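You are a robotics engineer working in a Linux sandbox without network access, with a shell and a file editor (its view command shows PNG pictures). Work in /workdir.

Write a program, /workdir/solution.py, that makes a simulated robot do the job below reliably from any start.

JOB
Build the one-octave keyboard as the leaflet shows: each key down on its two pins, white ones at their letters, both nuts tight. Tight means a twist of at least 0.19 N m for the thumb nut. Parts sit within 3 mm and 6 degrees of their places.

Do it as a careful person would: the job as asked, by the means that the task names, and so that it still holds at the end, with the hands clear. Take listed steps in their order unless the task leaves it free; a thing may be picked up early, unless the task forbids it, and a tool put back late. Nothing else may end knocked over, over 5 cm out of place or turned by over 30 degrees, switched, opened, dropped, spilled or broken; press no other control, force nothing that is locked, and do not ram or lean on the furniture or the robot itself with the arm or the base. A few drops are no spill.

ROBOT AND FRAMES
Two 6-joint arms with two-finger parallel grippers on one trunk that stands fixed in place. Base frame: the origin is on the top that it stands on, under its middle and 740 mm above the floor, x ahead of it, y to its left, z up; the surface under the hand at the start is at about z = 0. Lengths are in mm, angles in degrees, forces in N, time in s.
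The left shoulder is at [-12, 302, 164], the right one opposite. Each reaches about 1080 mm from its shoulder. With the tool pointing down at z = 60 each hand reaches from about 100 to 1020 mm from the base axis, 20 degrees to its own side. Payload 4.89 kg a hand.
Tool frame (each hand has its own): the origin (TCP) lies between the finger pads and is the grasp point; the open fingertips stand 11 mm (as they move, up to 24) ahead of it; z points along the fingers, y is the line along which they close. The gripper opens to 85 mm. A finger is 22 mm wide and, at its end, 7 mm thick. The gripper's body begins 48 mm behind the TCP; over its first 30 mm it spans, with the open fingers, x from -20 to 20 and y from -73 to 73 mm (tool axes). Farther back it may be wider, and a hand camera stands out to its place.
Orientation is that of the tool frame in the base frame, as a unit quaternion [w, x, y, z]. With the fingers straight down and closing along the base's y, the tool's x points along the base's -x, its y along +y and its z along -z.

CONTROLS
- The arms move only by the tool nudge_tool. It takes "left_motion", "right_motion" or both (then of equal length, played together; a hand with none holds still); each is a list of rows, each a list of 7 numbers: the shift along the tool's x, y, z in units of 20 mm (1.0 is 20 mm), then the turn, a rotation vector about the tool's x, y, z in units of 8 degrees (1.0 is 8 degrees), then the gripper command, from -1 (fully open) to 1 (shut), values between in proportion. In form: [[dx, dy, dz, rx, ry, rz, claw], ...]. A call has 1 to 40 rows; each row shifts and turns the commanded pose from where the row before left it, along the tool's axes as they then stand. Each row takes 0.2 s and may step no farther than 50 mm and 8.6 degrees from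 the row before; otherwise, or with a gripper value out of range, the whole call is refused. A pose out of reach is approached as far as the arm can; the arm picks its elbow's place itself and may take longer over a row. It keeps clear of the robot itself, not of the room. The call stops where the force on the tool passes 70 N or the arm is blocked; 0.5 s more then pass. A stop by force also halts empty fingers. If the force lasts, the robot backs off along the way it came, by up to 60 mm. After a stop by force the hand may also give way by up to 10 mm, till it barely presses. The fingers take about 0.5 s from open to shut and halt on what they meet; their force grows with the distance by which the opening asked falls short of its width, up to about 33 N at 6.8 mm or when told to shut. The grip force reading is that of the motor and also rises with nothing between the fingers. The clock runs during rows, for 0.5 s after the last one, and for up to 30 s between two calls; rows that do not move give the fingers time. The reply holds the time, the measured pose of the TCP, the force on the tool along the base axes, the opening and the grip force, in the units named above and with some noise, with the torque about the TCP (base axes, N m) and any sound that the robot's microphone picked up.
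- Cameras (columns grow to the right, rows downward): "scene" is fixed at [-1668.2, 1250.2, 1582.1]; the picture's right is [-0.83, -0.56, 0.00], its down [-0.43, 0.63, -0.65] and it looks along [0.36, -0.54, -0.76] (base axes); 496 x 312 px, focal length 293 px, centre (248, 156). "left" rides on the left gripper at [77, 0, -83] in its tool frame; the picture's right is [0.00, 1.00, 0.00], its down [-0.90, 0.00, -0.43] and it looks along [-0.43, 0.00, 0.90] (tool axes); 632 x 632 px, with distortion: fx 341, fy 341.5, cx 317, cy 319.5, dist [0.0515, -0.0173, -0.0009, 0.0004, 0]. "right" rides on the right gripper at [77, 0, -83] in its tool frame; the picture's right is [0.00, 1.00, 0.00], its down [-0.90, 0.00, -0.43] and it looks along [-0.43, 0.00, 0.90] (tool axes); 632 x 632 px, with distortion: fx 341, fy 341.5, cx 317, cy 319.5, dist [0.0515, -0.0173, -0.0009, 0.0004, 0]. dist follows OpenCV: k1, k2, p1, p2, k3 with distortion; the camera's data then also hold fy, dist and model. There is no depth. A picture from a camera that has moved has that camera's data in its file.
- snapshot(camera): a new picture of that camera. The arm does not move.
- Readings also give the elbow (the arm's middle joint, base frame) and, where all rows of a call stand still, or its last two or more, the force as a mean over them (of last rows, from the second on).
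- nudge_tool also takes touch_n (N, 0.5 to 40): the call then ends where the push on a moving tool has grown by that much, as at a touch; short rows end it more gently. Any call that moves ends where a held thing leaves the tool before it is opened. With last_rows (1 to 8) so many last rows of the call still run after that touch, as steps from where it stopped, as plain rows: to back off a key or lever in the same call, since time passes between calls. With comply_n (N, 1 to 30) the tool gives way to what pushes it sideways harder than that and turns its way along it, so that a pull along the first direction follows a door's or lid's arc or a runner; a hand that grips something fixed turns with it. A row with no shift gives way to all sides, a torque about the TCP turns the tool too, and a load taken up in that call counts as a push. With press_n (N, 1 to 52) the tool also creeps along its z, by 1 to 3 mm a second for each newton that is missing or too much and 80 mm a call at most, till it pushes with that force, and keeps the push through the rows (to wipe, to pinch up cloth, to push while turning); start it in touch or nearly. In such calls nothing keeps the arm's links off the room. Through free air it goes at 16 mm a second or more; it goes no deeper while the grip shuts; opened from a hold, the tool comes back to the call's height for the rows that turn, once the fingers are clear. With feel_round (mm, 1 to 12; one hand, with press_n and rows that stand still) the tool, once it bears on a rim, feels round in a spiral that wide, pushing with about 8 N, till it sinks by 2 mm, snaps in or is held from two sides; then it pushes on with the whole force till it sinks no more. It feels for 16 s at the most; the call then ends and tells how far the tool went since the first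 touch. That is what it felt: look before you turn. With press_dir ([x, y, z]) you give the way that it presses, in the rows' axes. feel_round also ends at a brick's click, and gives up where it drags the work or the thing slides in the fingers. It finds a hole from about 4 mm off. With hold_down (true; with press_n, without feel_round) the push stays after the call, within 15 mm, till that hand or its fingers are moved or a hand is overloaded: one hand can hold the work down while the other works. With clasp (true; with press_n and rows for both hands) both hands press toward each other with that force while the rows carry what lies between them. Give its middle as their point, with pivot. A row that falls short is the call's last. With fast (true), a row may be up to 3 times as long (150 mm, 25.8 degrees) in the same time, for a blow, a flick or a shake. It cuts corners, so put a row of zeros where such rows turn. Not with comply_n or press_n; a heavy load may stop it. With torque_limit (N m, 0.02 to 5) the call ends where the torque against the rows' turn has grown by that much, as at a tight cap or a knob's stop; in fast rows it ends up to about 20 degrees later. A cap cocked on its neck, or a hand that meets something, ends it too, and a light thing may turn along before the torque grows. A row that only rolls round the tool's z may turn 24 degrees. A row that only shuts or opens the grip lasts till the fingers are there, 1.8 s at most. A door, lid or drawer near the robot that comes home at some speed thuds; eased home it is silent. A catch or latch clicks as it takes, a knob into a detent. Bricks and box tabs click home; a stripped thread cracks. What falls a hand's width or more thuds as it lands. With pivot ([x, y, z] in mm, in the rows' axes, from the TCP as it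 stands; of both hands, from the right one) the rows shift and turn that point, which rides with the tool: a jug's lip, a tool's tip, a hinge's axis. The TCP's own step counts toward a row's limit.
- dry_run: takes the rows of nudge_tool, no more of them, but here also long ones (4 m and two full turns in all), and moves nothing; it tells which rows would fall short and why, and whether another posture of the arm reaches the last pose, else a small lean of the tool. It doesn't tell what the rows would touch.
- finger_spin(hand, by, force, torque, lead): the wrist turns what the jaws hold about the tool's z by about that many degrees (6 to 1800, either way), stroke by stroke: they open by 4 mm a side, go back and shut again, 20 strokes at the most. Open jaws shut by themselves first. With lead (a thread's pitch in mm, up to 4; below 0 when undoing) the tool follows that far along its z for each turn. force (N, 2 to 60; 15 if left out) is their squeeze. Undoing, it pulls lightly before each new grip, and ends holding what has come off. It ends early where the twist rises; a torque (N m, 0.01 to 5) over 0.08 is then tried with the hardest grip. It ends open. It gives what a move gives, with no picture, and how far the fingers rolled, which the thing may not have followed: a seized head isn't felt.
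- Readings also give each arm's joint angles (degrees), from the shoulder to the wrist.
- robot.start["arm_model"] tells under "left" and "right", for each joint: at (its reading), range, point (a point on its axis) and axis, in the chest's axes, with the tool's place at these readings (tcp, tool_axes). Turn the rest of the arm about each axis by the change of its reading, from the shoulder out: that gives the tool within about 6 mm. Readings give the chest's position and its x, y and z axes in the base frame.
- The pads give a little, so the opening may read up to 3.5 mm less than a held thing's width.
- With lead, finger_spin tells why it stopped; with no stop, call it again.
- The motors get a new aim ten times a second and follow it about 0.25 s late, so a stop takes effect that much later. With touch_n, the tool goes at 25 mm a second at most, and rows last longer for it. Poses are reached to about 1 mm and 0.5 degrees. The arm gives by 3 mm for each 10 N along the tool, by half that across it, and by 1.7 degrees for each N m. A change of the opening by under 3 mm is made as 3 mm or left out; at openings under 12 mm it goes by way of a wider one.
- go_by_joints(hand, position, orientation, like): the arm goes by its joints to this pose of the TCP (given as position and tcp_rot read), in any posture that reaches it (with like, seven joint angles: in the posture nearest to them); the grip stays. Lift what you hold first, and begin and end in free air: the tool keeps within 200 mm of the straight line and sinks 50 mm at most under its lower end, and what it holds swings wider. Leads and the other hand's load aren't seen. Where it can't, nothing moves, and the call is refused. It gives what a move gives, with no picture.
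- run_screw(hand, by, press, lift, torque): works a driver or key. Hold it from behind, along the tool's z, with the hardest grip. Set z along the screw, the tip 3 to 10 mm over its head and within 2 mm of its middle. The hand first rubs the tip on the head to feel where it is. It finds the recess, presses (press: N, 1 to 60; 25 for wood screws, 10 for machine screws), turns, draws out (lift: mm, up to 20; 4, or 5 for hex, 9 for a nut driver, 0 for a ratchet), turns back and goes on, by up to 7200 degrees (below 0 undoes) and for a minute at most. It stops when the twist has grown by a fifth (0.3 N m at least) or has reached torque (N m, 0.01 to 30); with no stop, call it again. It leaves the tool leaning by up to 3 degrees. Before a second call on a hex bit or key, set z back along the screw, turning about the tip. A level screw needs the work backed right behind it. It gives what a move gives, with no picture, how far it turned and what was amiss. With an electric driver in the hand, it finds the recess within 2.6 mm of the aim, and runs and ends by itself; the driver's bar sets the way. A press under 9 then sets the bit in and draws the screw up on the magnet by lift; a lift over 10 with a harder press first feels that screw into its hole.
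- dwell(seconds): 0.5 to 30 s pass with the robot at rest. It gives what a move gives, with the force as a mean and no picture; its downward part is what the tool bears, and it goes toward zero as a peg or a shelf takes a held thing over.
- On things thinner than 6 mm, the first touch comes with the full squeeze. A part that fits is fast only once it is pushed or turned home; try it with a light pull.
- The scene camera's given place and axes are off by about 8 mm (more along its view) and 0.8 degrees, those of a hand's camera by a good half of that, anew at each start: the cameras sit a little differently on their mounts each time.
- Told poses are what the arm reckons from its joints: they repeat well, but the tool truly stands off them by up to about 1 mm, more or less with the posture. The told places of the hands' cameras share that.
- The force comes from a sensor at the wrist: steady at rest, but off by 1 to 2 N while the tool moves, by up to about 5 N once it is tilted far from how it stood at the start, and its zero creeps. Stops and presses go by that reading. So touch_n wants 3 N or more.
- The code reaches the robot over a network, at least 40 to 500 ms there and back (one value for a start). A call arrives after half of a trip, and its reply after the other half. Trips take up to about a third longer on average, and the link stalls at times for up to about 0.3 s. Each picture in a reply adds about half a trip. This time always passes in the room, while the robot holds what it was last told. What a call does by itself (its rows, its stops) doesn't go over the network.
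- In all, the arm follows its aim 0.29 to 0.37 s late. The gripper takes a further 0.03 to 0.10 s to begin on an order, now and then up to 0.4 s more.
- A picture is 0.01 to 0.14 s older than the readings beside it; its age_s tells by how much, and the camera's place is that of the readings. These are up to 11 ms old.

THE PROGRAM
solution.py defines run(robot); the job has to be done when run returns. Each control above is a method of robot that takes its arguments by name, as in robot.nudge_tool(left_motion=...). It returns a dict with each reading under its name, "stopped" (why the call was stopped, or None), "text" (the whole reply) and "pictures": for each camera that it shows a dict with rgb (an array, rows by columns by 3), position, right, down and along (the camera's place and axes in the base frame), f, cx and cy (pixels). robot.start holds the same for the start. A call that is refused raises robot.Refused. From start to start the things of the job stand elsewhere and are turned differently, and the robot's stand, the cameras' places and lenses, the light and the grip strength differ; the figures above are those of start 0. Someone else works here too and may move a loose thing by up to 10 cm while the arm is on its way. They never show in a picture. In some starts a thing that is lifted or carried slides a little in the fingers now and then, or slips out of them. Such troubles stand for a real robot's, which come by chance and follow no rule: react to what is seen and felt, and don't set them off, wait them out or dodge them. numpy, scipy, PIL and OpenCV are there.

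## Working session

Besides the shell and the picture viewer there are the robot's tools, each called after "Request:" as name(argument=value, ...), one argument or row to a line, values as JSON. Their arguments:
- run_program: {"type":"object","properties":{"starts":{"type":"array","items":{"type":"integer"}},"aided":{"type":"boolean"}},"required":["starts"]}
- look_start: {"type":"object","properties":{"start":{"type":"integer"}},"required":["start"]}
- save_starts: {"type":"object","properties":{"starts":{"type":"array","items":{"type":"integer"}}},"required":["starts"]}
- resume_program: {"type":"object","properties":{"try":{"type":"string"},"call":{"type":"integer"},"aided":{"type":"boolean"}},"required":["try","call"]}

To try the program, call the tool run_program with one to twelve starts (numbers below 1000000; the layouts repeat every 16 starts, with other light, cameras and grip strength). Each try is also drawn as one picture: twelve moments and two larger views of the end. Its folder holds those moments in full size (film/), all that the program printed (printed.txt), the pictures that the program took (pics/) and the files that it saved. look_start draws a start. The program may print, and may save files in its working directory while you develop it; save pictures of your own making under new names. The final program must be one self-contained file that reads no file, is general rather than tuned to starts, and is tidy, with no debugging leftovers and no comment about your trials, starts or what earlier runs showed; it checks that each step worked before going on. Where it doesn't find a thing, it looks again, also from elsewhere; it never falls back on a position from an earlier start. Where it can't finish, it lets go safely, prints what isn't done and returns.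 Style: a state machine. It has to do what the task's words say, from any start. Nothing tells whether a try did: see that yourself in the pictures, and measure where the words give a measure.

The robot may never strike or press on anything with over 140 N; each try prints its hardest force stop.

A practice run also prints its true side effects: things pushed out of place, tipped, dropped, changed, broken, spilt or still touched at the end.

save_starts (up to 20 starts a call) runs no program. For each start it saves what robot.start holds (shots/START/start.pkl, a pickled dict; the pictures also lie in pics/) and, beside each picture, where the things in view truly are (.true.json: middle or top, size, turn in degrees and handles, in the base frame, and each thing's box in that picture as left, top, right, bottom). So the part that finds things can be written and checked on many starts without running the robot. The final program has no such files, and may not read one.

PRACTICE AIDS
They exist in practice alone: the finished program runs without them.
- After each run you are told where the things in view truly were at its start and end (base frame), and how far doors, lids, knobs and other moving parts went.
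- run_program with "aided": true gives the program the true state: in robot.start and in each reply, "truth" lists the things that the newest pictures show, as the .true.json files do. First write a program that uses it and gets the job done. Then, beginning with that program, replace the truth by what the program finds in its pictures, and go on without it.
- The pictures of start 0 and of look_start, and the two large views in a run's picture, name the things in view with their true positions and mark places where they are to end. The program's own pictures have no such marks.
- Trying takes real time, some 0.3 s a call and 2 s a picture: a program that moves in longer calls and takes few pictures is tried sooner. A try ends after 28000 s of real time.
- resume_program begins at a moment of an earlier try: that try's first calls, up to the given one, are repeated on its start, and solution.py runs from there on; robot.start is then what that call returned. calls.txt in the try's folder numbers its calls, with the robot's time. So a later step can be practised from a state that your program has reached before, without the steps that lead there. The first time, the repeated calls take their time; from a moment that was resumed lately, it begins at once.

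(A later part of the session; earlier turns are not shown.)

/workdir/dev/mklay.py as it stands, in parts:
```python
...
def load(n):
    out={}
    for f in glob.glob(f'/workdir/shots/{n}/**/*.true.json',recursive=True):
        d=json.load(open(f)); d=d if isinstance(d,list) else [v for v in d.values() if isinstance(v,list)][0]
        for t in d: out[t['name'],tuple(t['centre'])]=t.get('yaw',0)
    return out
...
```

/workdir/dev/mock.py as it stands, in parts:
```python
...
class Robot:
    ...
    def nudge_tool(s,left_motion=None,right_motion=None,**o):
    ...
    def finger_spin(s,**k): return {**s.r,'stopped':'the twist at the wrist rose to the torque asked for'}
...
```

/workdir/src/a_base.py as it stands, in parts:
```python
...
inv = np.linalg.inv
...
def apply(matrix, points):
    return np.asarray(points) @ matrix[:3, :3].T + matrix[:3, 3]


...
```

```bash
cd /workdir; grep -n -i "nut" src/a_base.py src/b_shapes.py | head -30; grep -n "RAIL_Z\|STUD_Z" src/*.py | head -20; grep -n "def fingertip" -A8 src/*.py; grep -n "def lifted" -A8 src/d_arm.py; sed -n 440,660p src/e_job.py
```

```text
src/a_base.py:9:    insert -> find_thread -> spin -> inspect                  for the nuts
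src/b_shapes.py:65:        self.opening = round(width + (13 if kind == "nut" else 9))
src/b_shapes.py:85:            "felt rail": (-75, 75), "stop rail": (-75, 75), "nut": (0,)}
src/b_shapes.py:142:def thumb_nut(roll=0):
src/b_shapes.py:145:    shape = Shape("nut", [(-12, 12, -12, 12, 0, top), (-4.5, 4.5, -4.5, 4.5, 0, 13)],
src/b_shapes.py:151:def nut_on_rim():
src/b_shapes.py:152:    """A nut with its axis along x and its collar toward -x."""
src/b_shapes.py:158:    shape = Shape("nut", [(-4, 4, -12, 12, 9, 16), (-4, 4, -5, 5, 1, 24), (-9, -4, -4.5, 4.5, 8, 17)],
src/b_shapes.py:181:                                          thumb_nut(), key_frame())}
src/b_shapes.py:217:    if kind == "nut":
src/b_shapes.py:218:        return nut_on_rim() if roll == 90 else thumb_nut(roll)
src/b_shapes.py:86:BOARD_Z, KEY_Z, PIN_Z, POST_Z, STUD_Z, PEG_Z, RAIL_Z = 16.0, 30.0, 56.0, 52.0, 77.0, 36.0, 66.0
src/b_shapes.py:175:                  (STUD_X - 3, STUD_X + 3, STUD_Y * side - 3, STUD_Y * side + 3, POST_Z, STUD_Z),
src/e_job.py:38:            + [Seat("the stop rail", "stop rail", pose(STUD_X, 0, POST_Z, 90), STUD_Z)]
src/e_job.py:39:            + [Seat(f"the {name} nut", "nut", pose(STUD_X, side * STUD_Y, RAIL_Z), STUD_Z)
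src/e_job.py:681:            arm.move(arm.lifted(arm.aim, height=RAIL_Z + 6.5))     # the fingertips are not to rub on the rail
src/b_shapes.py:258:def fingertip(opening):
src/b_shapes.py-259-    """How far the fingertips stand ahead of the TCP."""
src/b_shapes.py-260-    return np.sqrt(57.5 ** 2 - (opening / 2 - 5.5) ** 2) - 33.0
src/b_shapes.py-261-
src/b_shapes.py-262-
src/b_shapes.py-263-@lru_cache(maxsize=None)
src/b_shapes.py-264-def finger_slices(opening):
src/b_shapes.py-265-    """Cross sections of the finger on the tool's +y side, four corners each, from its tip up."""
src/b_shapes.py-266-    half, tip = opening / 2, fingertip(opening)
100:    def lifted(self, tool, load=None, height=CARRY_Z):
101-        """This pose, raised till nothing of the hand and its load is below this height."""
102-        return raised(tool, max(0.0, height - self.points(tool, load)[:, 2].min()))
103-
104-    @property
105-    def claw(self):
106-        return float(np.clip(1 - self.opening / 42.5, -1, 1))
107-
108-    def row(self, here, there):
        self.rig.travel(arm, above)
        arm.move(raised(above, -HOVER - 2), step=4, touch_n=4)
        arm.rub(path, force)
        arm.back_off(25)

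    def pick(self):
        """Looks at the part from close by, takes it and lifts it."""
        arm, part, take = self.arm, self.part, self.take
        self.snags.append(take.tool)     # till the part is up
        self.rig.travel(arm, take.near)
        shape, before, view = part.shape, part.pose, arm.look()
        self.lose(part)
        quality = find_closely(view, part, self.around())
        log("pre-grasp", quality, to_step(inv(before) @ part.pose)[[0, 1, 5]])
        if quality < (0.45 if part.astray and part.kind != "nut" else 0.65) or apart(part.pose, before) > 15:
            raise Trouble("the part is not where it was seen")
        if part.shape is not shape:
            self.loose.append(self.lost.pop())
            return self.choose
        tool = take.tool
        try:
            if not arm.move(tool @ pose(z=-24), tool, step=6, touch_n=6):
                raise Trouble("the fingers met something")
            arm.grasp(part.shape, take.grip)
            if part.pose[2, 3] > 5 and not arm.move(raised(arm.aim, 30), step=3, touch_n=7):
                arm.move(tool, step=3, touch_n=7)
                raise Trouble("the part is stuck")
        except Trouble:
            if arm.load:
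                arm.let_go()
            arm.back_off(30)
            raise
        self.lost.remove(part)
        arm.move(*halting(self.rig.ascent(arm, arm.aim, arm.load)))
        self.snags.pop()
        arm.see_load(arm.look(), self.around())
        log("lifted", to_step(take.grip @ arm.load.pose))
        if self.goal is not None:
            return self.carry
        if shape.roll:
            return self.turn_over if part.kind == "nut" else self.hand_over
        return self.put_down

    def hand_over(self):
        """Passes a part that has rolled over to the other hand, which takes it a quarter turn nearer to upright."""
        giver, taker = self.arm, self.rig.other(self.arm)
        roll = giver.load.shape.roll
        shapes = [rolled(giver.load.kind, new) for new in dev_rolls((90, 270) if roll == 180 else (0,))]
        taker.opening = round(shapes[0].width + 24)
        ways = ((*way, shape) for shape in shapes for way in self.meetings(giver, shape))
        for giving, taking, hold, shape in cheapest(ways, 10):
            if self.rig.reaches(giver, giving):
                self.rig.travel(giver, giving)
                with suppress(Trouble):
                    path = self.rig.way(taker, taking @ pose(z=-90), idle=giving)
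                    break
        else:
            raise Trouble("the hands cannot meet")
        log("meeting", giving[:3, 3], yaw_of(giving), yaw_of(taking), hold[0, 3])
        taker.move(*path, taking @ pose(z=-35))
        try:
            dev_look(taker)
            if not taker.move(taking, step=6, touch_n=8):
                raise Trouble("the fingers met something")
            taker.grasp(shape, hold)
            log("forces", self.rig.readings["left_force"], self.rig.readings["right_force"])
            giver.let_go()
            self.arm = taker
        finally:
            self.rig.other(self.arm).back_off(100)
        return self.put_down

    def turn_over(self):
        """Lays down a nut that is not upright and turns it: from its back onto its rim, from there onto its collar."""
        arm, shape, grip = self.arm, self.arm.load.shape, inv(self.arm.load.pose)

        def tool(place, height, tilt, aside=0, deep=0):
            return raised(place, height) @ pose(pitch=tilt) @ pose(-aside, 0, fingertip(shape.width) - deep) @ DOWN

        options = ((cost + max(self.rig.strain(arm, hold) + 22 * (50 - finger_gap(hold, shape.opening, self.around()))
                               for hold in (tool(place, 10, tilt) for tilt in (50, 0, -40))), place)
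                   for cost, free in self.free_places(shape) for place in (free, free @ pose(yaw=90)))
        for place, in cheapest(options, 12):
            down = place @ pose(yaw=-yaw_of(grip)) @ grip
            if self.rig.reaches(arm, raised(down, 30), tool(place, 35, 50), tool(place, 35, -40)):
                break
        else:
            raise Trouble("there is no room to turn the nut over")
        log("turn over", place[:3, 3], yaw_of(place))
        self.lay(down)
        self.lost.append(Thing(SHAPES["nut"], place))
        for taken, laid, *hold in QUARTER_TURNS[shape.roll == 90:]:
            arm.move(raised(arm.aim, 25), tool(place, 35, 50, *hold), None, tool(place, taken + 12, 50, *hold), step=12)
            arm.move(tool(place, taken, 50, *hold), step=4, touch_n=5)
            dev_look(arm)
            arm.grasp(shape, inv(place) @ arm.aim)
            swing = [tool(place, 35, tilt, *hold) for tilt in range(50, -41, -15)]
            arm.move(*swing, tool(place, laid + 10, -40, *hold))
            arm.move(tool(place, laid, -40, *hold), step=3, touch_n=4)
            arm.let_go()
            dev_look(arm)
        arm.move(raised(arm.aim, 30))
        return self.choose

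    def lay(self, tool):
        self.rig.travel(self.arm, raised(tool, 30))
        self.arm.move(raised(tool, 16), tool, step=4, touch_n=5)
        self.arm.let_go()

    def put_down(self):
        """Lays the held part on the table: back where it was, or else where there is room."""
        arm = self.arm
        shape, grip = arm.load.shape, inv(arm.load.pose)
        places = [*self.free_places(shape), *([] if self.goal is None else [(-50, self.part.pose)])]
        options = ((cost + self.rig.strain(arm, place @ grip, arm.load) + 0.1 * norm(place[:3, 3] - arm.base),
                    arm, raised(place, 30 - shape.low[2]) @ grip, place) for cost, place in places)
        _, above, place = self.rig.best_in_reach(options)
        self.lay(raised(above, -30))
        (self.lost if shape.roll else self.loose).append(Thing(shape, place))
        log("put down", shape.kind, shape.roll, apply(place, shape.middle), arm.tool[2, 3] - above[2, 3] + 30)
        arm.back_off(30)
        return self.choose

    def carry(self):
        """Brings the part over its seat, and sees how it sits in the fingers and where the frame is."""
        arm, seat, grip = self.arm, self.seat, self.take.grip
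        end = let_go_pose(seat.kind, self.frame.pose @ self.goal, grip)
        self.rig.travel(arm, arm.lifted(end @ grip, arm.load))
        dev_drop(self)
        view, frame = arm.look(), self.frame.pose
        quality = arm.see_load(view, [self.frame])
        slide = to_step(grip @ arm.load.pose)
        log("in hand", quality, slide, arm.width)
        if seat.kind != "nut" and (quality < 0.6 - 0.05 * seat.slides or max(abs(slide[[2, 4]])) > 5 + 2 * seat.slides):
            seat.slides += 1
            raise Trouble("the part has slid in the fingers")
        self.follow_frame([view], [arm.carried])
        return self.insert if apart(self.frame.pose, frame) < 6 else self.carry

    def insert(self):
        """Lowers the part onto its guides."""
        arm, seat = self.arm, self.seat
        grip = inv(arm.load.pose)
        end = let_go_pose(seat.kind, self.frame.pose @ self.goal, grip) @ pose(*PECKS[seat.misses % len(PECKS)])
        if seat.kind in NOTES:     # its nose goes in a little to the right, clear of the key before it
            shy = end @ pose(yaw=0.5 + dev_bias(seat))
            arm.settle(raised(shy, 29) @ grip)
            if arm.move(raised(shy, 18) @ grip, step=4, touch_n=8):
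                arm.move(raised(end, 16) @ grip, end @ grip, step=4, touch_n=8)
        else:
            arm.settle(raised(end, seat.entry + 5 - end[2, 3]) @ grip)
            arm.move(end @ grip, step=4, touch_n=8)
        if seat.kind == "nut":
            return self.find_thread
        quality = arm.see_load(arm.look(), [self.frame])
        heights = seat.heights(inv(end) @ arm.carried.pose)
        log("down", to_step(inv(end) @ arm.carried.pose), heights, quality, self.rig.readings[arm.name + "_force"], self.rig.readings[arm.name + "_ft_torque"])
        if quality < 0.45 or heights.max() > 9:
            return self.withdraw
        self.fill(seat)
        arm.let_go()
        arm.back_off(25)
        return self.inspect

    def withdraw(self):
        """Lifts a part that has missed its guides, to try again or to take it anew."""
        self.seat.misses += 1
        self.arm.move(raised(self.arm.aim, 30), step=8)
        return self.carry if self.seat.misses % 3 else self.put_down

    def find_thread(self):
        """Feels for the stud's end if the nut has not sunk onto it."""
        arm = self.arm
        started = (self.frame.pose @ self.goal @ self.take.grip)[2, 3] + 8
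        log("nut height", arm.tool[2, 3] - started + 8)
        if arm.tool[2, 3] > started and "it sank" not in arm.rub([None], 8, feel_round=4) and arm.tool[2, 3] > started:
            return self.withdraw
        self.fill(self.seat)
        arm.load = None
        return self.spin

    def inspect(self):
        """Looks at the keyboard from both sides and sees which parts are down on their seats."""
        views = self.rig.look_around(*apply(self.frame.pose, (15, 0, 0))[:2], 200, ((0, 80), (0, -80)))
        frame = self.follow_frame(views)
        filled = [seat for seat in self.seats if seat.filled]
        for seat in filled:
            if seat.kind == "stop rail" and seat.down and filled[-1].kind == "nut":     # the nuts show its height
                continue
            place = frame @ seat.pose
            part, rest = Thing(seat.shape, place), Thing(assembly([s for s in filled if s is not seat]), frame)
            quality, share = fit(views, part, [rest], SEATED, (7, 4, 2.5))
            heights = seat.heights(inv(place) @ part.pose)
            if not seat.down or heights.max() > 1.5 or quality < 0.6: log("check", seat.name, quality, share, to_step(inv(place) @ part.pose), heights)
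            if share < 0.25 and seat.down:
                continue
            if quality < 0.4 or not seat.takes(part, self.frame):
                self.fill(seat, False)
                self.lost.append(part)
                continue
            seat.down = heights.max() < 2.8
            seat.tight &= seat.down
            seat.high_spot = seat.spots[heights.argmax()] + (0, 0, heights.max())
        return self.press if not self.lost and self.standing_up() else self.choose

    def press(self):
        """Presses a part down where it stands up, with a small rub that lets it find its guides."""
        seat = min(self.standing_up(), key=lambda seat: seat.high_spot[0])
        seat.presses += 1
        x, y, height = seat.high_spot
        top = max(box[5] for box in seat.shape.boxes if box[0] < x < box[1])
        spot = self.frame.pose @ seat.pose @ pose(x, y, height + top + fingertip(0) + HOVER)
        options = ((self.rig.strain(arm, tool) + 0.1 * apart(arm.tool, tool) + 0.1 * abs(yaw_of(tool)), arm, tool)
                   for arm in self.rig.arms for tool in (spot @ DOWN, spot @ pose(yaw=180) @ DOWN))
        log("press", seat.name, seat.high_spot)
        self.press_below(*self.rig.best_in_reach(options), RUB, 4)
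        return self.inspect

    def tighten(self):
        """Puts the open fingers round a nut that is on its stud."""
        seat = self.seat
```

```bash
cd /workdir; sed -n '/^class Arm/,/^class Rig/p' src/d_arm.py
```

```text
class Arm:
    def __init__(self, rig, name):
        self.rig, self.name = rig, name
        self.side = 1 if name == "left" else -1
        self.base = np.add(rig.readings["arm_model"][name]["point"][0], rig.readings["chest position"])
        self.mount = np.eye(4)
        self.opening = min(self.width, 85.0)
        self.aim = self.tool     # the commanded pose, as far as it is known
        self.load = None     # the held thing, with its pose in the tool frame

    @property
    def tool(self):
        w, x, y, z = self.rig.readings[self.name + "_tcp_rot"]
        result = pose(*self.rig.readings[self.name + "_position"])
        result[:3, :3] = Rotation.from_quat([x, y, z, w]).as_matrix()
        return result

    @property
    def width(self):
        return self.rig.readings[self.name + "_gripper_width"]

    def posture(self, tool):
        """The links as rods, and the turns of the first and last joints, for a tool pose; None if out of reach."""
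        wrist = apply(tool, (0, 0, -242))
        out = (wrist - self.base)[:2]
        if norm(out) < 150:
            return None
        heading = np.arctan2(out[1], out[0]) + self.side * np.arcsin(134 / norm(out))
        radial, up = np.array([np.cos(heading), np.sin(heading), 0]), np.array([0, 0, 1.0])
        inward = self.side * np.array([radial[1], -radial[0], 0])
        ahead = self.side * np.cross(inward, tool[:3, 2])
        if norm(ahead) < 0.35:     # the wrist would flip
            return None
        ahead /= norm(ahead)
        forearm_end = wrist - 100 * ahead - 127 * inward
        reach = np.array([radial, up]) @ (forearm_end - self.base)
        span = norm(reach)
        if not 145 < span < 800:
            return None
        rise = np.arctan2(reach[1], reach[0]) + np.arccos((425 ** 2 + span ** 2 - 392 ** 2) / (2 * 425 * span))
        elbow = self.base + 425 * (np.cos(rise) * radial + np.sin(rise) * up)
        links = [(self.base - 165 * up, self.base - 150 * up, 75), (self.base - 130 * up, self.base + 15 * up, 65),
                 (self.base, self.base + 145 * inward, 62), (self.base + 138 * inward, elbow + 138 * inward, 46),
                 (elbow + 152 * inward, elbow - 20 * inward, 62), (elbow, forearm_end, 44),
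                 (forearm_end - 12 * inward, wrist - 100 * ahead, 54), (wrist - 112 * ahead, wrist, 52),
                 (wrist, apply(tool, (0, 0, -112)), 48)]
        roll = np.degrees(np.arctan2(np.cross(ahead, tool[:3, 0]) @ tool[:3, 2], -ahead @ tool[:3, 0]))
        return np.array([(*a, *b, radius) for a, b, radius in links]), np.degrees(heading), roll

    def points(self, tool, load=None):
        """Points on the hand and its load."""
        local = hand_points(round(load.shape.width if load else self.opening))
        return apply(tool, np.vstack([local, apply(load.pose, load.shape.hull)]) if load else local)

    def lifted(self, tool, load=None, height=CARRY_Z):
        """This pose, raised till nothing of the hand and its load is below this height."""
        return raised(tool, max(0.0, height - self.points(tool, load)[:, 2].min()))

    @property
    def claw(self):
        return float(np.clip(1 - self.opening / 42.5, -1, 1))

    def row(self, here, there):
        return [*map(float, to_step(inv(here) @ there) / (20, 20, 20, 8, 8, 8)), self.claw]

    def rows(self, path, step):
        """Rows of nudge_tool through the poses of a path; None in it stands for a short halt."""
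        rows, here = [], self.aim
        for goal in path:
            if goal is None:
                rows += [self.row(here, here)] * 2
                continue
            whole = to_step(inv(here) @ goal)
            count = int(max(norm(whole[:3]) / step, norm(whole[3:]) / 8.4)) + 1
            poses = [here @ from_step(whole * i / count) for i in range(count + 1)]
            rows += [self.row(*pair) for pair in zip(poses, poses[1:])]
            here = goal
        return rows

    def nudge(self, rows, **options):
        return self.rig.call("nudge_tool", **{self.name + "_motion": rows}, **options)["stopped"]

    def move(self, *path, step=None, **options):
        """Follows a path. Returns False if a touch that was asked for ended it."""
        rows = self.rows(path, step or (36.0 if self.load else 48.0))
        if not rows:
            return True
        for first in range(0, len(rows), 40):
            stopped = self.nudge(rows[first:first + 40], **options)
            if stopped or (self.load and not self.holds()):
                log("stopped:", stopped)
                self.aim = self.tool
                if "touch_n" in options and self.holds() == bool(self.load):
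                    return False
                raise Trouble(f"the {self.name} arm was stopped or has lost its load")
        goal = [goal for goal in path if goal is not None][-1]
        miss = to_step(inv(goal) @ self.tool)
        short = norm(miss[:3]) > 6 or norm(miss[3:]) > 3
        self.aim = goal @ from_step(miss * (1 if short else 0.5))
        if short:
            raise Trouble(f"the {self.name} arm fell short")
        return True

    def rub(self, path, force, **options):
        """Presses along the tool while it follows a path, given from where it stands. Returns what ended that."""
        rows = self.rows([step if step is None else self.aim @ step for step in path], 4)
        stopped = self.nudge(rows, press_n=force, **options)
        log("rub", stopped, self.tool[:3, 3], self.rig.readings["text"][-200:] if options else "")
        self.aim = self.tool
        return stopped or ""

    def back_off(self, distance):
        self.move(self.aim @ pose(z=-distance), step=20)

    def settle(self, goal):
        """Comes down onto a pose as closely as the joints allow."""
        for _ in range(3):
            self.move(raised(goal, 5), goal)
            miss = to_step(inv(goal) @ self.tool)
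            log("  miss", miss)
            if norm(miss[:2]) < 0.55 and norm(miss[3:]) < 0.3:
                return

    def set_opening(self, opening):
        self.opening = opening
        self.nudge([self.row(self.aim, self.aim)])

    def holds(self):
        return self.load is not None and -4 < self.width - self.load.shape.width < 3

    def grasp(self, shape, grip):
        self.set_opening(0)
        self.load = Thing(shape, inv(grip))
        log("width", self.width)
        if not self.holds():
            self.let_go()
            raise Trouble("the fingers did not close on the part")

    def let_go(self):
        load, self.load = self.load, None
        self.set_opening(load.shape.opening)

    @property
    def carried(self):
        return Thing(self.load.shape, self.tool @ self.load.pose, aloft=True)

    def see_load(self, view, others):
        """Brings the load's place in the fingers up to date. Returns how well it shows."""
        held = self.carried
        quality = find_in_hand(view, held, others)
        if quality > 0.5:
            self.load.pose = inv(view.tool) @ held.pose
        return quality

    def can_follow(self, path):
        """Asks the robot whether it reaches all of a path."""
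        stride = 1 + len(path) // max(1, 38 - sum(goal is None for goal in path))
        poses = [self.aim] + [goal for i, (goal, following) in enumerate(zip(path, [*path[1:], None]))
                              if goal is not None and (following is None or i % stride == 0)]
        rows = [self.row(*pair) for pair in zip(poses, poses[1:])]
        try:
            reply = self.rig.robot.dry_run(**{self.name + "_motion": rows})
        except self.rig.robot.Refused:
            return False
        if "short" in reply["text"]: log("dry", len(poses), reply["text"][:300])
        return "short" not in reply["text"]

    def look(self):
        picture = self.rig.robot.snapshot(camera=self.name)["pictures"][self.name]
        return View(picture, self.tool, self.width, self.mount)


class Rig:
```

```bash
cd /workdir; cat > solution.py <<'E'
def run(robot):
    def show(tag, r):
        print(tag, r["time"], r["right_position"], r["right_force"], r["right_ft_torque"], r["right_gripper_width"], r["right_gripper_force"], r["right_joint angles"][-1], r["stopped"])
    r = robot.start
    show("start", r)
    o = 1 - 38 / 42.5
    show("rest", robot.dwell(seconds=1))
    for rep in range(2):
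        show("shut", robot.nudge_tool(right_motion=[[0, 0, 0, 0, 0, 0, 1]]))
        for i in range(10):
            show("turn", robot.nudge_tool(right_motion=[[0, 0, 0, 0, 0, 0.3, 1]]))
        for i in range(3):
            show("turn more", robot.nudge_tool(right_motion=[[0, 0, 0, 0, 0, 0.5, 1]] * 3))
        show("dwell", robot.dwell(seconds=1))
        show("open", robot.nudge_tool(right_motion=[[0, 0, 0, 0, 0, 0, o]]))
        show("back", robot.nudge_tool(right_motion=[[0, 0, 0, 0, 0, -2.5, o]] * 3))
    for t in (0.21, 0.23, 0.25):
        r = robot.finger_spin(hand="right", by=200, force=15, torque=t, lead=1.0)
        show("spin %s %s %s" % (t, r.get("fingers rolled"), r.get("strokes")), r)
E
```

```text
(no output)
```

Request:
resume_program(
  try="024_start620",
  call=557,
)

```text
start 620: the program ran to its end; ended at 1345 s after 38 calls; force stops 0; side effects: none; picture: runs/025_start620/film.png
truly, at the start (base frame, mm): key frame middle [348.0, -278.0, 39.0], turned -91.0 degrees; note c key middle [321.0, -495.0, 9.0], turned -90.0 degrees; sharp key middle [359.0, -118.0, 15.0], turned -91.0 degrees; note d key middle [291.0, -730.0, 9.0], turned -90.0 degrees; sharp key middle [348.0, -82.0, 15.0], turned -88.0 degrees; note e key middle [337.0, -584.0, 9.0], turned -89.0 degrees; note f key middle [316.0, -443.0, 9.0], turned -88.0 degrees; sharp key middle [358.0, -41.0, 15.0], turned -92.0 degrees; note g key middle [415.0, -785.0, 9.0], turned -94.0 degrees; sharp key middle [423.0, 0.0, 15.0], turned -92.0 degrees; note a key middle [306.0, -539.0, 9.0], turned -92.0 degrees; sharp key middle [467.0, 58.0, 15.0], turned -90.0 degrees; note b key middle [399.0, -642.0, 9.0], turned -85.0 degrees; felt rail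 middle [37.0, -97.0, 7.0], turned -5.0 degrees; stop rail middle [484.0, 144.0, 7.0], turned -20.0 degrees; thumb nut middle [74.0, -293.0, 7.0], turned -87.0 degrees
truly, at the end (base frame, mm): key frame middle [345.0, -279.0, 39.0], turned -91.0 degrees; note c key middle [356.0, -209.0, 39.0], turned -91.0 degrees; sharp key middle [381.0, -315.0, 45.0], turned -91.0 degrees; note d key middle [356.0, -232.0, 39.0], turned -91.0 degrees; sharp key middle [383.0, -218.0, 45.0], turned -91.0 degrees; note e key middle [356.0, -256.0, 39.0], turned -91.0 degrees; note f key middle [355.0, -279.0, 39.0], turned -91.0 degrees; sharp key middle [382.0, -247.0, 45.0], turned -91.0 degrees; note g key middle [355.0, -303.0, 39.0], turned -91.0 degrees; sharp key middle [382.0, -288.0, 45.0], turned -91.0 degrees; note a key middle [354.0, -326.0, 39.0], turned -91.0 degrees; sharp key middle [380.0, -342.0, 45.0], turned -91.0 degrees; note b key middle [354.0, -350.0, 39.0], turned -91.0 degrees; felt rail middle [465.0, -282.0, 23.0], turned -91.0 degrees; stop rail middle [391.0, -280.0, 60.0], turned -92.0 degrees; thumb nut middle [388.0, -381.0, 73.0], turned 87.0 degrees
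.3] [0.4, 8.9, 1.3] [0.08, 0.15, 0.01] 25.2 19.8 175.4 None
turn more 1255.5 [388.5, -378.1, 96.3] [1.2, 9.3, 0.7] [0.21, 0.07, -0.01] 25.2 19.7 175.5 None
turn more 1256.6 [388.1, -379.3, 96.2] [1.3, 11.0, 0.7] [0.19, 0.0, -0.14] 25.2 19.5 175.6 None
dwell 1258.5 [388.1, -379.4, 96.2] [1.7, 11.2, 0.3] [0.13, 0.03, -0.02] 25.2 20.1 175.5 None
open 1260.2 [388.1, -379.3, 96.1] [0.2, 0.0, 0.0] [-0.03, 0.04, -0.02] 38.5 0.0 175.5 None
back 1261.8 [388.1, -382.2, 96.0] [0.6, 0.0, -0.5] [-0.04, 0.11, -0.01] 38.5 0.1 114.8 None
shut 1263.2 [387.3, -381.7, 95.9] [-2.1, 2.3, 1.0] [-0.04, 0.09, -0.06] 25.5 20.1 115.1 None
turn 1264.3 [387.5, -381.3, 95.9] [-3.4, 2.3, 1.0] [-0.03, 0.09, 0.13] 25.2 20.1 117.5 None
turn 1265.5 [387.4, -381.3, 95.7] [-2.1, 3.7, 1.0] [0.07, 0.1, 0.13] 25.2 20.1 119.8 None
turn 1266.8 [387.0, -381.6, 95.7] [-3.6, 1.3, 1.1] [0.0, 0.16, 0.18] 25.5 19.5 121.9 None
turn 1268.0 [387.1, -381.2, 95.5] [-2.9, 2.0, 0.6] [-0.11, 0.08, 0.15] 25.5 19.9 124.7 None
turn 1269.2 [386.8, -381.6, 95.5] [-2.9, 4.4, 1.1] [-0.02, 0.13, 0.15] 26.0 19.4 126.8 None
turn 1270.4 [387.0, -381.2, 95.4] [-2.3, 2.3, 0.8] [0.03, 0.09, 0.14] 26.0 19.7 129.4 None
turn 1271.7 [386.7, -381.3, 95.4] [-4.1, 0.8, 1.2] [0.01, 0.12, 0.05] 26.0 19.6 132.0 None
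turn 1272.8 [387.0, -381.0, 95.3] [-0.9, 4.9, 0.2] [0.08, 0.09, 0.04] 26.0 19.8 134.3 None
turn 1274.0 [386.5, -381.2, 95.3] [-2.8, 4.5, 0.0] [-0.03, 0.04, 0.09] 26.0 20.4 136.6 None
turn 1275.1 [386.9, -380.9, 95.3] [-4.7, 5.7, 2.0] [0.07, 0.13, 0.04] 26.0 19.5 139.3 None
turn more 1276.8 [386.9, -380.1, 95.6] [-5.0, 5.7, 2.4] [0.01, 0.11, 0.16] 25.2 20.3 151.3 None
turn more 1278.5 [386.9, -379.8, 95.6] [-3.8, 9.6, 2.4] [0.18, 0.17, 0.12] 26.0 20.2 163.2 None
turn more 1280.2 [387.5, -379.6, 95.7] [0.3, 8.5, 0.4] [0.11, 0.04, -0.01] 25.5 19.9 175.2 None
dwell 1282.1 [387.5, -379.6, 95.7] [0.3, 8.5, 0.1] [0.06, 0.05, -0.05] 25.5 19.7 175.3 None
open 1283.8 [387.5, -379.5, 95.6] [0.4, 0.3, 0.3] [-0.07, 0.05, -0.03] 37.5 0.0 175.3 None
back 1285.4 [387.9, -381.6, 95.4] [0.5, 0.2, -0.4] [-0.06, 0.09, -0.02] 37.5 0.2 115.4 None
spin 0.21 1.0 2 1296.9 [387.5, -381.1, 95.9] [0.8, 0.4, -0.3] [-0.08, 0.13, -0.02] 38.8 0.1 121.8 the twist at the wrist rose to the torque asked for
spin 0.23 200.0 3 1321.7 [388.5, -380.6, 96.1] [0.3, -0.1, 0.1] [-0.01, 0.05, -0.02] 38.8 0.1 143.1 None
spin 0.25 36.0 2 1344.5 [388.7, -380.6, 95.2] [-0.2, 0.0, -0.5] [-0.03, 0.0, -0.03] 38.8 0.0 5.8 the twist at the wrist rose to the torque asked for
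```

```bash
cd /workdir; cat runs/025_start620/printed.txt
```

```text
start 1237.9 [389.0, -377.8, 96.3] [0.8, -0.4, 0.3] [0.02, 0.13, -0.02] 38.8 0.1 153.7 None
rest 1239.8 [389.0, -377.8, 96.3] [0.6, 0.0, 0.1] [-0.04, 0.11, -0.02] 38.8 0.1 153.7 None
shut 1241.1 [388.9, -377.8, 96.4] [0.2, 0.0, 0.7] [-0.03, 0.08, 0.02] 25.5 19.5 153.6 None
turn 1242.3 [389.0, -377.8, 96.4] [1.1, 1.5, 0.1] [-0.04, -0.01, 0.14] 25.5 19.7 155.3 None
turn 1243.5 [388.9, -377.7, 96.4] [0.0, 0.9, 0.0] [0.02, 0.0, 0.14] 26.0 19.7 158.1 None
turn 1244.6 [388.8, -377.7, 96.3] [-0.1, -0.2, 0.6] [0.04, 0.07, 0.06] 26.0 19.9 160.6 None
turn 1245.8 [388.9, -377.8, 96.3] [-0.8, 4.7, 0.7] [0.03, 0.09, 0.13] 26.0 20.0 162.7 None
turn 1246.9 [388.5, -377.6, 96.3] [-0.2, 3.7, 0.6] [0.08, 0.05, 0.1] 26.0 19.9 165.3 None
turn 1248.1 [388.9, -377.6, 96.3] [-1.6, 1.2, 0.1] [0.09, 0.1, 0.06] 26.0 19.7 167.8 None
turn 1249.2 [388.5, -377.5, 96.3] [-0.3, 4.1, 0.2] [0.08, 0.05, 0.04] 25.5 19.9 170.4 None
turn 1250.4 [389.0, -377.6, 96.4] [-1.3, 5.2, 0.3] [-0.01, 0.0, 0.02] 25.5 19.5 172.3 None
turn 1251.6 [388.8, -377.5, 96.4] [-0.1, 4.1, -0.3] [0.12, 0.02, -0.01] 25.2 20.1 175.4 None
turn 1252.9 [388.8, -377.6, 96.4] [-0.9, 8.3, 0.0] [0.09, 0.08, -0.08] 25.2 19.6 175.3 None
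turn more 1254.1 [388.6, -377.7, 96.3] [0.4, 8.9, 1.3] [0.08, 0.15, 0.01] 25.2 19.8 175.4 None
turn more 1255.5 [388.5, -378.1, 96.3] [1.2, 9.3, 0.7] [0.21, 0.07, -0.01] 25.2 19.7 175.5 None
turn more 1256.6 [388.1, -379.3, 96.2] [1.3, 11.0, 0.7] [0.19, 0.0, -0.14] 25.2 19.5 175.6 None
dwell 1258.5 [388.1, -379.4, 96.2] [1.7, 11.2, 0.3] [0.13, 0.03, -0.02] 25.2 20.1 175.5 None
open 1260.2 [388.1, -379.3, 96.1] [0.2, 0.0, 0.0] [-0.03, 0.04, -0.02] 38.5 0.0 175.5 None
back 1261.8 [388.1, -382.2, 96.0] [0.6, 0.0, -0.5] [-0.04, 0.11, -0.01] 38.5 0.1 114.8 None
shut 1263.2 [387.3, -381.7, 95.9] [-2.1, 2.3, 1.0] [-0.04, 0.09, -0.06] 25.5 20.1 115.1 None
turn 1264.3 [387.5, -381.3, 95.9] [-3.4, 2.3, 1.0] [-0.03, 0.09, 0.13] 25.2 20.1 117.5 None
turn 1265.5 [387.4, -381.3, 95.7] [-2.1, 3.7, 1.0] [0.07, 0.1, 0.13] 25.2 20.1 119.8 None
turn 1266.8 [387.0, -381.6, 95.7] [-3.6, 1.3, 1.1] [0.0, 0.16, 0.18] 25.5 19.5 121.9 None
turn 1268.0 [387.1, -381.2, 95.5] [-2.9, 2.0, 0.6] [-0.11, 0.08, 0.15] 25.5 19.9 124.7 None
turn 1269.2 [386.8, -381.6, 95.5] [-2.9, 4.4, 1.1] [-0.02, 0.13, 0.15] 26.0 19.4 126.8 None
turn 1270.4 [387.0, -381.2, 95.4] [-2.3, 2.3, 0.8] [0.03, 0.09, 0.14] 26.0 19.7 129.4 None
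turn 1271.7 [386.7, -381.3, 95.4] [-4.1, 0.8, 1.2] [0.01, 0.12, 0.05] 26.0 19.6 132.0 None
turn 1272.8 [387.0, -381.0, 95.3] [-0.9, 4.9, 0.2] [0.08, 0.09, 0.04] 26.0 19.8 134.3 None
turn 1274.0 [386.5, -381.2, 95.3] [-2.8, 4.5, 0.0] [-0.03, 0.04, 0.09] 26.0 20.4 136.6 None
turn 1275.1 [386.9, -380.9, 95.3] [-4.7, 5.7, 2.0] [0.07, 0.13, 0.04] 26.0 19.5 139.3 None
turn more 1276.8 [386.9, -380.1, 95.6] [-5.0, 5.7, 2.4] [0.01, 0.11, 0.16] 25.2 20.3 151.3 None
turn more 1278.5 [386.9, -379.8, 95.6] [-3.8, 9.6, 2.4] [0.18, 0.17, 0.12] 26.0 20.2 163.2 None
turn more 1280.2 [387.5, -379.6, 95.7] [0.3, 8.5, 0.4] [0.11, 0.04, -0.01] 25.5 19.9 175.2 None
dwell 1282.1 [387.5, -379.6, 95.7] [0.3, 8.5, 0.1] [0.06, 0.05, -0.05] 25.5 19.7 175.3 None
open 1283.8 [387.5, -379.5, 95.6] [0.4, 0.3, 0.3] [-0.07, 0.05, -0.03] 37.5 0.0 175.3 None
back 1285.4 [387.9, -381.6, 95.4] [0.5, 0.2, -0.4] [-0.06, 0.09, -0.02] 37.5 0.2 115.4 None
spin 0.21 1.0 2 1296.9 [387.5, -381.1, 95.9] [0.8, 0.4, -0.3] [-0.08, 0.13, -0.02] 38.8 0.1 121.8 the twist at the wrist rose to the torque asked for
spin 0.23 200.0 3 1321.7 [388.5, -380.6, 96.1] [0.3, -0.1, 0.1] [-0.01, 0.05, -0.02] 38.8 0.1 143.1 None
spin 0.25 36.0 2 1344.5 [388.7, -380.6, 95.2] [-0.2, 0.0, -0.5] [-0.03, 0.0, -0.03] 38.8 0.0 5.8 the twist at the wrist rose to the torque asked for
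```

```bash
cd /workdir; f=$(ls shots/0/pics/*right*.true.json shots/0/*.true.json 2>/dev/null | head -1); echo $f; python3 -c "
import json,sys
d=json.load(open('$f')); print(type(d)); print([x for x in (d if isinstance(d,list) else d['things'])][:2])" | cut -c1-900
cat > /tmp/gf.py <<'E'
import pickle,glob,numpy as np
for d in sorted(glob.glob('runs/0[012]*_start*')):
    try: s,calls=pickle.load(open(d+'/calls.pkl','rb'))
    except Exception: continue
    f={h:[r[h+'_gripper_force'] for n,kw,r in calls if h+'_gripper_force' in r and 9<r[h+'_gripper_width']<28 and r[h+'_gripper_force']>12] for h in('left','right')}
    n=sum(c[0]=='finger_spin' for c in calls)
    if n: print(d[5:],[round(float(np.median(v)),1) if v else None for v in f.values()],n, end=' | ')
E
python3 /tmp/gf.py
```

```text
shots/0/pics/000_right.true.json
<class 'dict'>
[{'name': 'key frame', 'centre': [307.0, -79.0, 39.0], 'size': [236.0, 300.0, 77.0], 'yaw': -89.0, 'tilt': 0, 'foot_top_z': [0.0, 77.0], 'box': [474, -4, 640, 277]}, {'name': 'note c key', 'centre': [313.0, -291.0, 9.0], 'size': [22.0, 262.0, 18.0], 'yaw': -89.0, 'tilt': 0, 'foot_top_z': [0.0, 18.0], 'box': [396, -2, 438, 265]}]
015_start3 [40.8, 40.8] 4 | 016_start11 [37.8, 37.9] 3 | 016_start8 [None, 39.8] 6 | 017_start108 [None, 20.8] 4 | 019_start213 [27.7, 27.7] 6 | 019_start214 [35.9, 36.0] 6 | 019_start215 [None, 39.7] 6 | 019_start219 [24.8, 24.7] 129 | 019_start220 [None, 43.9] 6 | 019_start223 [21.0, 20.8] 10 | 020_start219 [24.8, 25.0] 13 | 021_start304 [21.8, 21.8] 8 | 021_start305 [43.7, 43.8] 3 | 021_start306 [29.6, 29.8] 7 | 021_start307 [33.7, 33.8] 6 | 021_start309 [27.8, 27.8] 6 | 021_start310 [36.8, 36.8] 6 | 021_start313 [None, 35.8] 6 | 021_start314 [24.8, 24.8] 7 | 021_start316 [None, 28.8] 6 | 021_start318 [30.8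, 30.8] 3 | 021_start319 [35.0, 34.8] 6 | 022_start400 [41.9, 41.8] 6 | 022_start401 [None, 26.8] 6 | 022_start402 [None, 41.9] 6 | 022_start403 [23.8, 23.8] 15 | 022_start404 [42.8, 42.8] 6 | 022_start405 [43.6, 43.8] 6 | 022_start406 [20.8, 20.8] 10 | 022_start407 [34.8, 34.8] 6 | 022_start408 [35.0, 34.8] 6 | 022_start409 [None, 30.8] 6 | 022_start412 [None, 43.8] 6 | 022_start415 [27.9, 27.8] 7 | 024_start609 [None, 41.8] 6 | 024_start610 [None, 22.8] 13 | 024_start611 [40.8, 40.8] 6 | 024_start613 [41.8, 41.8] 6 | 024_start614 [31.8, 31.7] 6 | 024_start615 [None, 28.8] 6 | 024_start616 [22.0, 21.8] 17 | 024_start617 [None, 21.8] 7 | 024_start618 [31.9, 31.8] 6 | 024_start620 [None, 19.7] 25 | 024_start621 [None, 39.8] 6 | 024_start623 [22.6, 22.8] 9 | 
```

```bash
cd /workdir; cat > solution.py <<'E'
import numpy as np
from scipy.spatial.transform import Rotation


def run(robot):
    o = 1 - 38 / 42.5
    last = {}
    def call(name, **kw):
        r = getattr(robot, name)(**kw); last.update(r); return r
    def show(tag, r):
        print(tag, r["time"], r["right_position"], r["right_force"], r["right_ft_torque"][2], r["right_gripper_width"], r["right_joint angles"][-1], r["stopped"])
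    def truth(tag):
        t = robot.snapshot(camera="right")["truth"]
        t = t["things"] if isinstance(t, dict) else t
        print("TRUTH", tag, [(x["name"], x["centre"], x["yaw"]) for x in t if x["name"] in ("thumb nut", "key frame", "stop rail")])
    def roll(deg, claw, step=24, **kw):
        n = int(np.ceil(abs(deg) / step))
        return call("nudge_tool", right_motion=[[0, 0, 0, 0, 0, deg / n / 8, claw]] * n, **kw)
    def grip(claw):
        return call("nudge_tool", right_motion=[[0, 0, 0, 0, 0, 0, claw]])
    home = np.array(robot.start["right_position"]); home[2] = 94.5
    def centre():
        w, x, y, z = last["right_tcp_rot"]
        d = Rotation.from_quat([x, y, z, w]).inv().apply(home - last["right_position"]) / 20
        return call("nudge_tool", right_motion=[[*map(float, d), 0, 0, 0, o]])
    truth("0")
    roll(-130, o); show("back", centre())
    for tag, deg, step, kw in (("slow", 60, 2, {}), ("slow", 60, 2, {}), ("mid", 64, 8, {}), ("quick", 96, 24, {}), ("quick", 96, 24, {}), ("fast", 102, 25.7, dict(fast=True)), ("faster", 120, 60, dict(fast=True))):
        show("shut", grip(1))
        try:
            show(tag, roll(deg, 1, step, **kw))
        except robot.Refused as e:
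            print(e); deg = 0
        show("open", grip(o))
        if deg: roll(-deg, o)
        centre()
        truth(tag)
    # loosen, and take the curve
    for i in range(2):
        show("shut", grip(1)); show("undo", roll(-48, 1, 24)); grip(o); roll(48, o); centre(); truth("undone")
    roll(-48, o); centre()
    show("shut", grip(1))
    for i in range(24):
        show("curve", roll(4, 1))
        if i % 4 == 3: truth("curve")
    grip(o)
E
```

```text
(no output)
```

Request:
resume_program(
  try="024_start620",
  call=557,
  aided=true,
)

```text
start 620: the program ran to its end; ended at 1360 s after 90 calls; force stops 0; side effects: none; picture: runs/026_start620/film.png
truly, at the start (base frame, mm): key frame middle [348.0, -278.0, 39.0], turned -91.0 degrees; note c key middle [321.0, -495.0, 9.0], turned -90.0 degrees; sharp key middle [359.0, -118.0, 15.0], turned -91.0 degrees; note d key middle [291.0, -730.0, 9.0], turned -90.0 degrees; sharp key middle [348.0, -82.0, 15.0], turned -88.0 degrees; note e key middle [337.0, -584.0, 9.0], turned -89.0 degrees; note f key middle [316.0, -443.0, 9.0], turned -88.0 degrees; sharp key middle [358.0, -41.0, 15.0], turned -92.0 degrees; note g key middle [415.0, -785.0, 9.0], turned -94.0 degrees; sharp key middle [423.0, 0.0, 15.0], turned -92.0 degrees; note a key middle [306.0, -539.0, 9.0], turned -92.0 degrees; sharp key middle [467.0, 58.0, 15.0], turned -90.0 degrees; note b key middle [399.0, -642.0, 9.0], turned -85.0 degrees; felt rail middle [37.0, -97.0, 7.0], turned -5.0 degrees; stop rail middle [484.0, 144.0, 7.0], turned -20.0 degrees; thumb nut middle [74.0, -293.0, 7.0], turned -87.0 degrees
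truly, at the end (base frame, mm): key frame middle [345.0, -278.0, 39.0], turned -91.0 degrees; note c key middle [356.0, -207.0, 39.0], turned -91.0 degrees; sharp key middle [381.0, -313.0, 45.0], turned -91.0 degrees; note d key middle [356.0, -231.0, 39.0], turned -91.0 degrees; sharp key middle [383.0, -217.0, 45.0], turned -90.0 degrees; note e key middle [356.0, -254.0, 39.0], turned -91.0 degrees; note f key middle [355.0, -277.0, 39.0], turned -91.0 degrees; sharp key middle [382.0, -245.0, 45.0], turned -91.0 degrees; note g key middle [355.0, -301.0, 39.0], turned -91.0 degrees; sharp key middle [382.0, -286.0, 45.0], turned -90.0 degrees; note a key middle [354.0, -325.0, 39.0], turned -91.0 degrees; sharp key middle [381.0, -341.0, 45.0], turned -91.0 degrees; note b key middle [354.0, -348.0, 39.0], turned -91.0 degrees; felt rail middle [465.0, -280.0, 23.0], turned -91.0 degrees; stop rail middle [391.0, -278.0, 60.0], turned -91.0 degrees; thumb nut middle [388.0, -379.0, 73.0], turned 88.0 degrees
 26.0 -16.3 None
curve 1330.2 [389.6, -378.6, 95.0] [0.2, -0.3, 0.0] 0.1 26.0 -12.5 None
curve 1331.4 [390.1, -378.6, 95.1] [0.3, -3.5, 0.0] 0.05 25.5 -8.7 None
TRUTH curve [('key frame', [345.0, -278.0, 39.0], -91.0), ('stop rail', [390.0, -278.0, 60.0], -91.0), ('thumb nut', [388.0, -379.0, 73.0], 90.0)]
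curve 1333.1 [389.4, -378.7, 94.9] [-1.3, -3.6, 0.4] 0.01 25.2 -4.2 None
curve 1334.3 [389.9, -378.9, 95.0] [-0.8, -4.9, -0.5] 0.14 25.2 -0.6 None
curve 1335.5 [389.4, -378.8, 95.0] [0.6, -4.6, -0.2] 0.2 25.5 3.4 None
curve 1336.7 [389.7, -378.9, 95.0] [-0.6, -3.5, 0.1] 0.16 25.5 7.4 None
TRUTH curve [('key frame', [345.0, -278.0, 39.0], -91.0), ('stop rail', [390.0, -278.0, 60.0], -91.0), ('thumb nut', [388.0, -379.0, 73.0], 89.0)]
curve 1338.5 [389.3, -378.8, 94.9] [-0.6, -3.8, 0.0] 0.11 26.0 11.5 None
curve 1339.7 [389.3, -378.8, 94.8] [-1.1, -3.7, -0.2] 0.1 26.0 15.4 None
curve 1340.8 [389.3, -378.8, 94.8] [-0.8, -3.6, 0.0] 0.03 26.0 19.6 None
curve 1342.1 [389.2, -378.8, 94.8] [-1.6, -3.5, 0.2] 0.01 25.5 23.6 None
TRUTH curve [('key frame', [345.0, -278.0, 39.0], -91.0), ('stop rail', [390.0, -278.0, 60.0], -91.0), ('thumb nut', [388.0, -379.0, 73.0], 89.0)]
curve 1343.8 [389.0, -378.6, 94.8] [-2.0, -3.0, -0.1] 0.07 25.2 27.5 None
curve 1344.9 [388.9, -378.2, 94.7] [-1.4, -3.8, 0.5] 0.18 25.2 31.4 None
curve 1346.1 [389.3, -378.6, 94.6] [-1.8, -4.3, 0.2] 0.16 25.5 35.3 None
curve 1347.2 [389.1, -378.3, 94.6] [-2.3, -3.3, -0.1] 0.13 26.0 39.2 None
TRUTH curve [('key frame', [345.0, -278.0, 39.0], -91.0), ('stop rail', [390.0, -278.0, 60.0], -91.0), ('thumb nut', [388.0, -379.0, 73.0], 89.0)]
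curve 1349.0 [388.8, -377.8, 94.5] [-2.5, -2.8, 0.3] 0.12 26.0 43.5 None
curve 1350.2 [389.0, -378.3, 94.6] [-1.5, -3.6, 0.2] 0.07 26.0 47.5 None
curve 1351.3 [388.7, -377.7, 94.5] [-3.2, 1.1, 1.2] 0.02 25.5 51.8 None
curve 1352.6 [389.1, -378.5, 94.5] [-2.7, -1.2, 0.4] -0.02 25.5 55.5 None
TRUTH curve [('key frame', [345.0, -278.0, 39.0], -91.0), ('stop rail', [390.0, -278.0, 60.0], -91.0), ('thumb nut', [388.0, -379.0, 73.0], 89.0)]
curve 1354.4 [388.8, -377.8, 94.6] [-2.5, -2.0, 0.5] 0.11 25.2 59.2 None
curve 1355.6 [388.9, -378.1, 94.5] [0.0, -0.9, -0.3] 0.2 25.5 63.5 None
curve 1357.0 [388.8, -377.8, 94.7] [-3.3, 0.5, 1.0] 0.1 25.5 67.5 None
curve 1358.3 [388.9, -378.3, 94.6] [-3.6, -0.9, 0.3] 0.14 26.0 71.2 None
TRUTH curve [('key frame', [345.0, -278.0, 39.0], -91.0), ('stop rail', [391.0, -278.0, 60.0], -91.0), ('thumb nut', [388.0, -379.0, 73.0], 88.0)]
```

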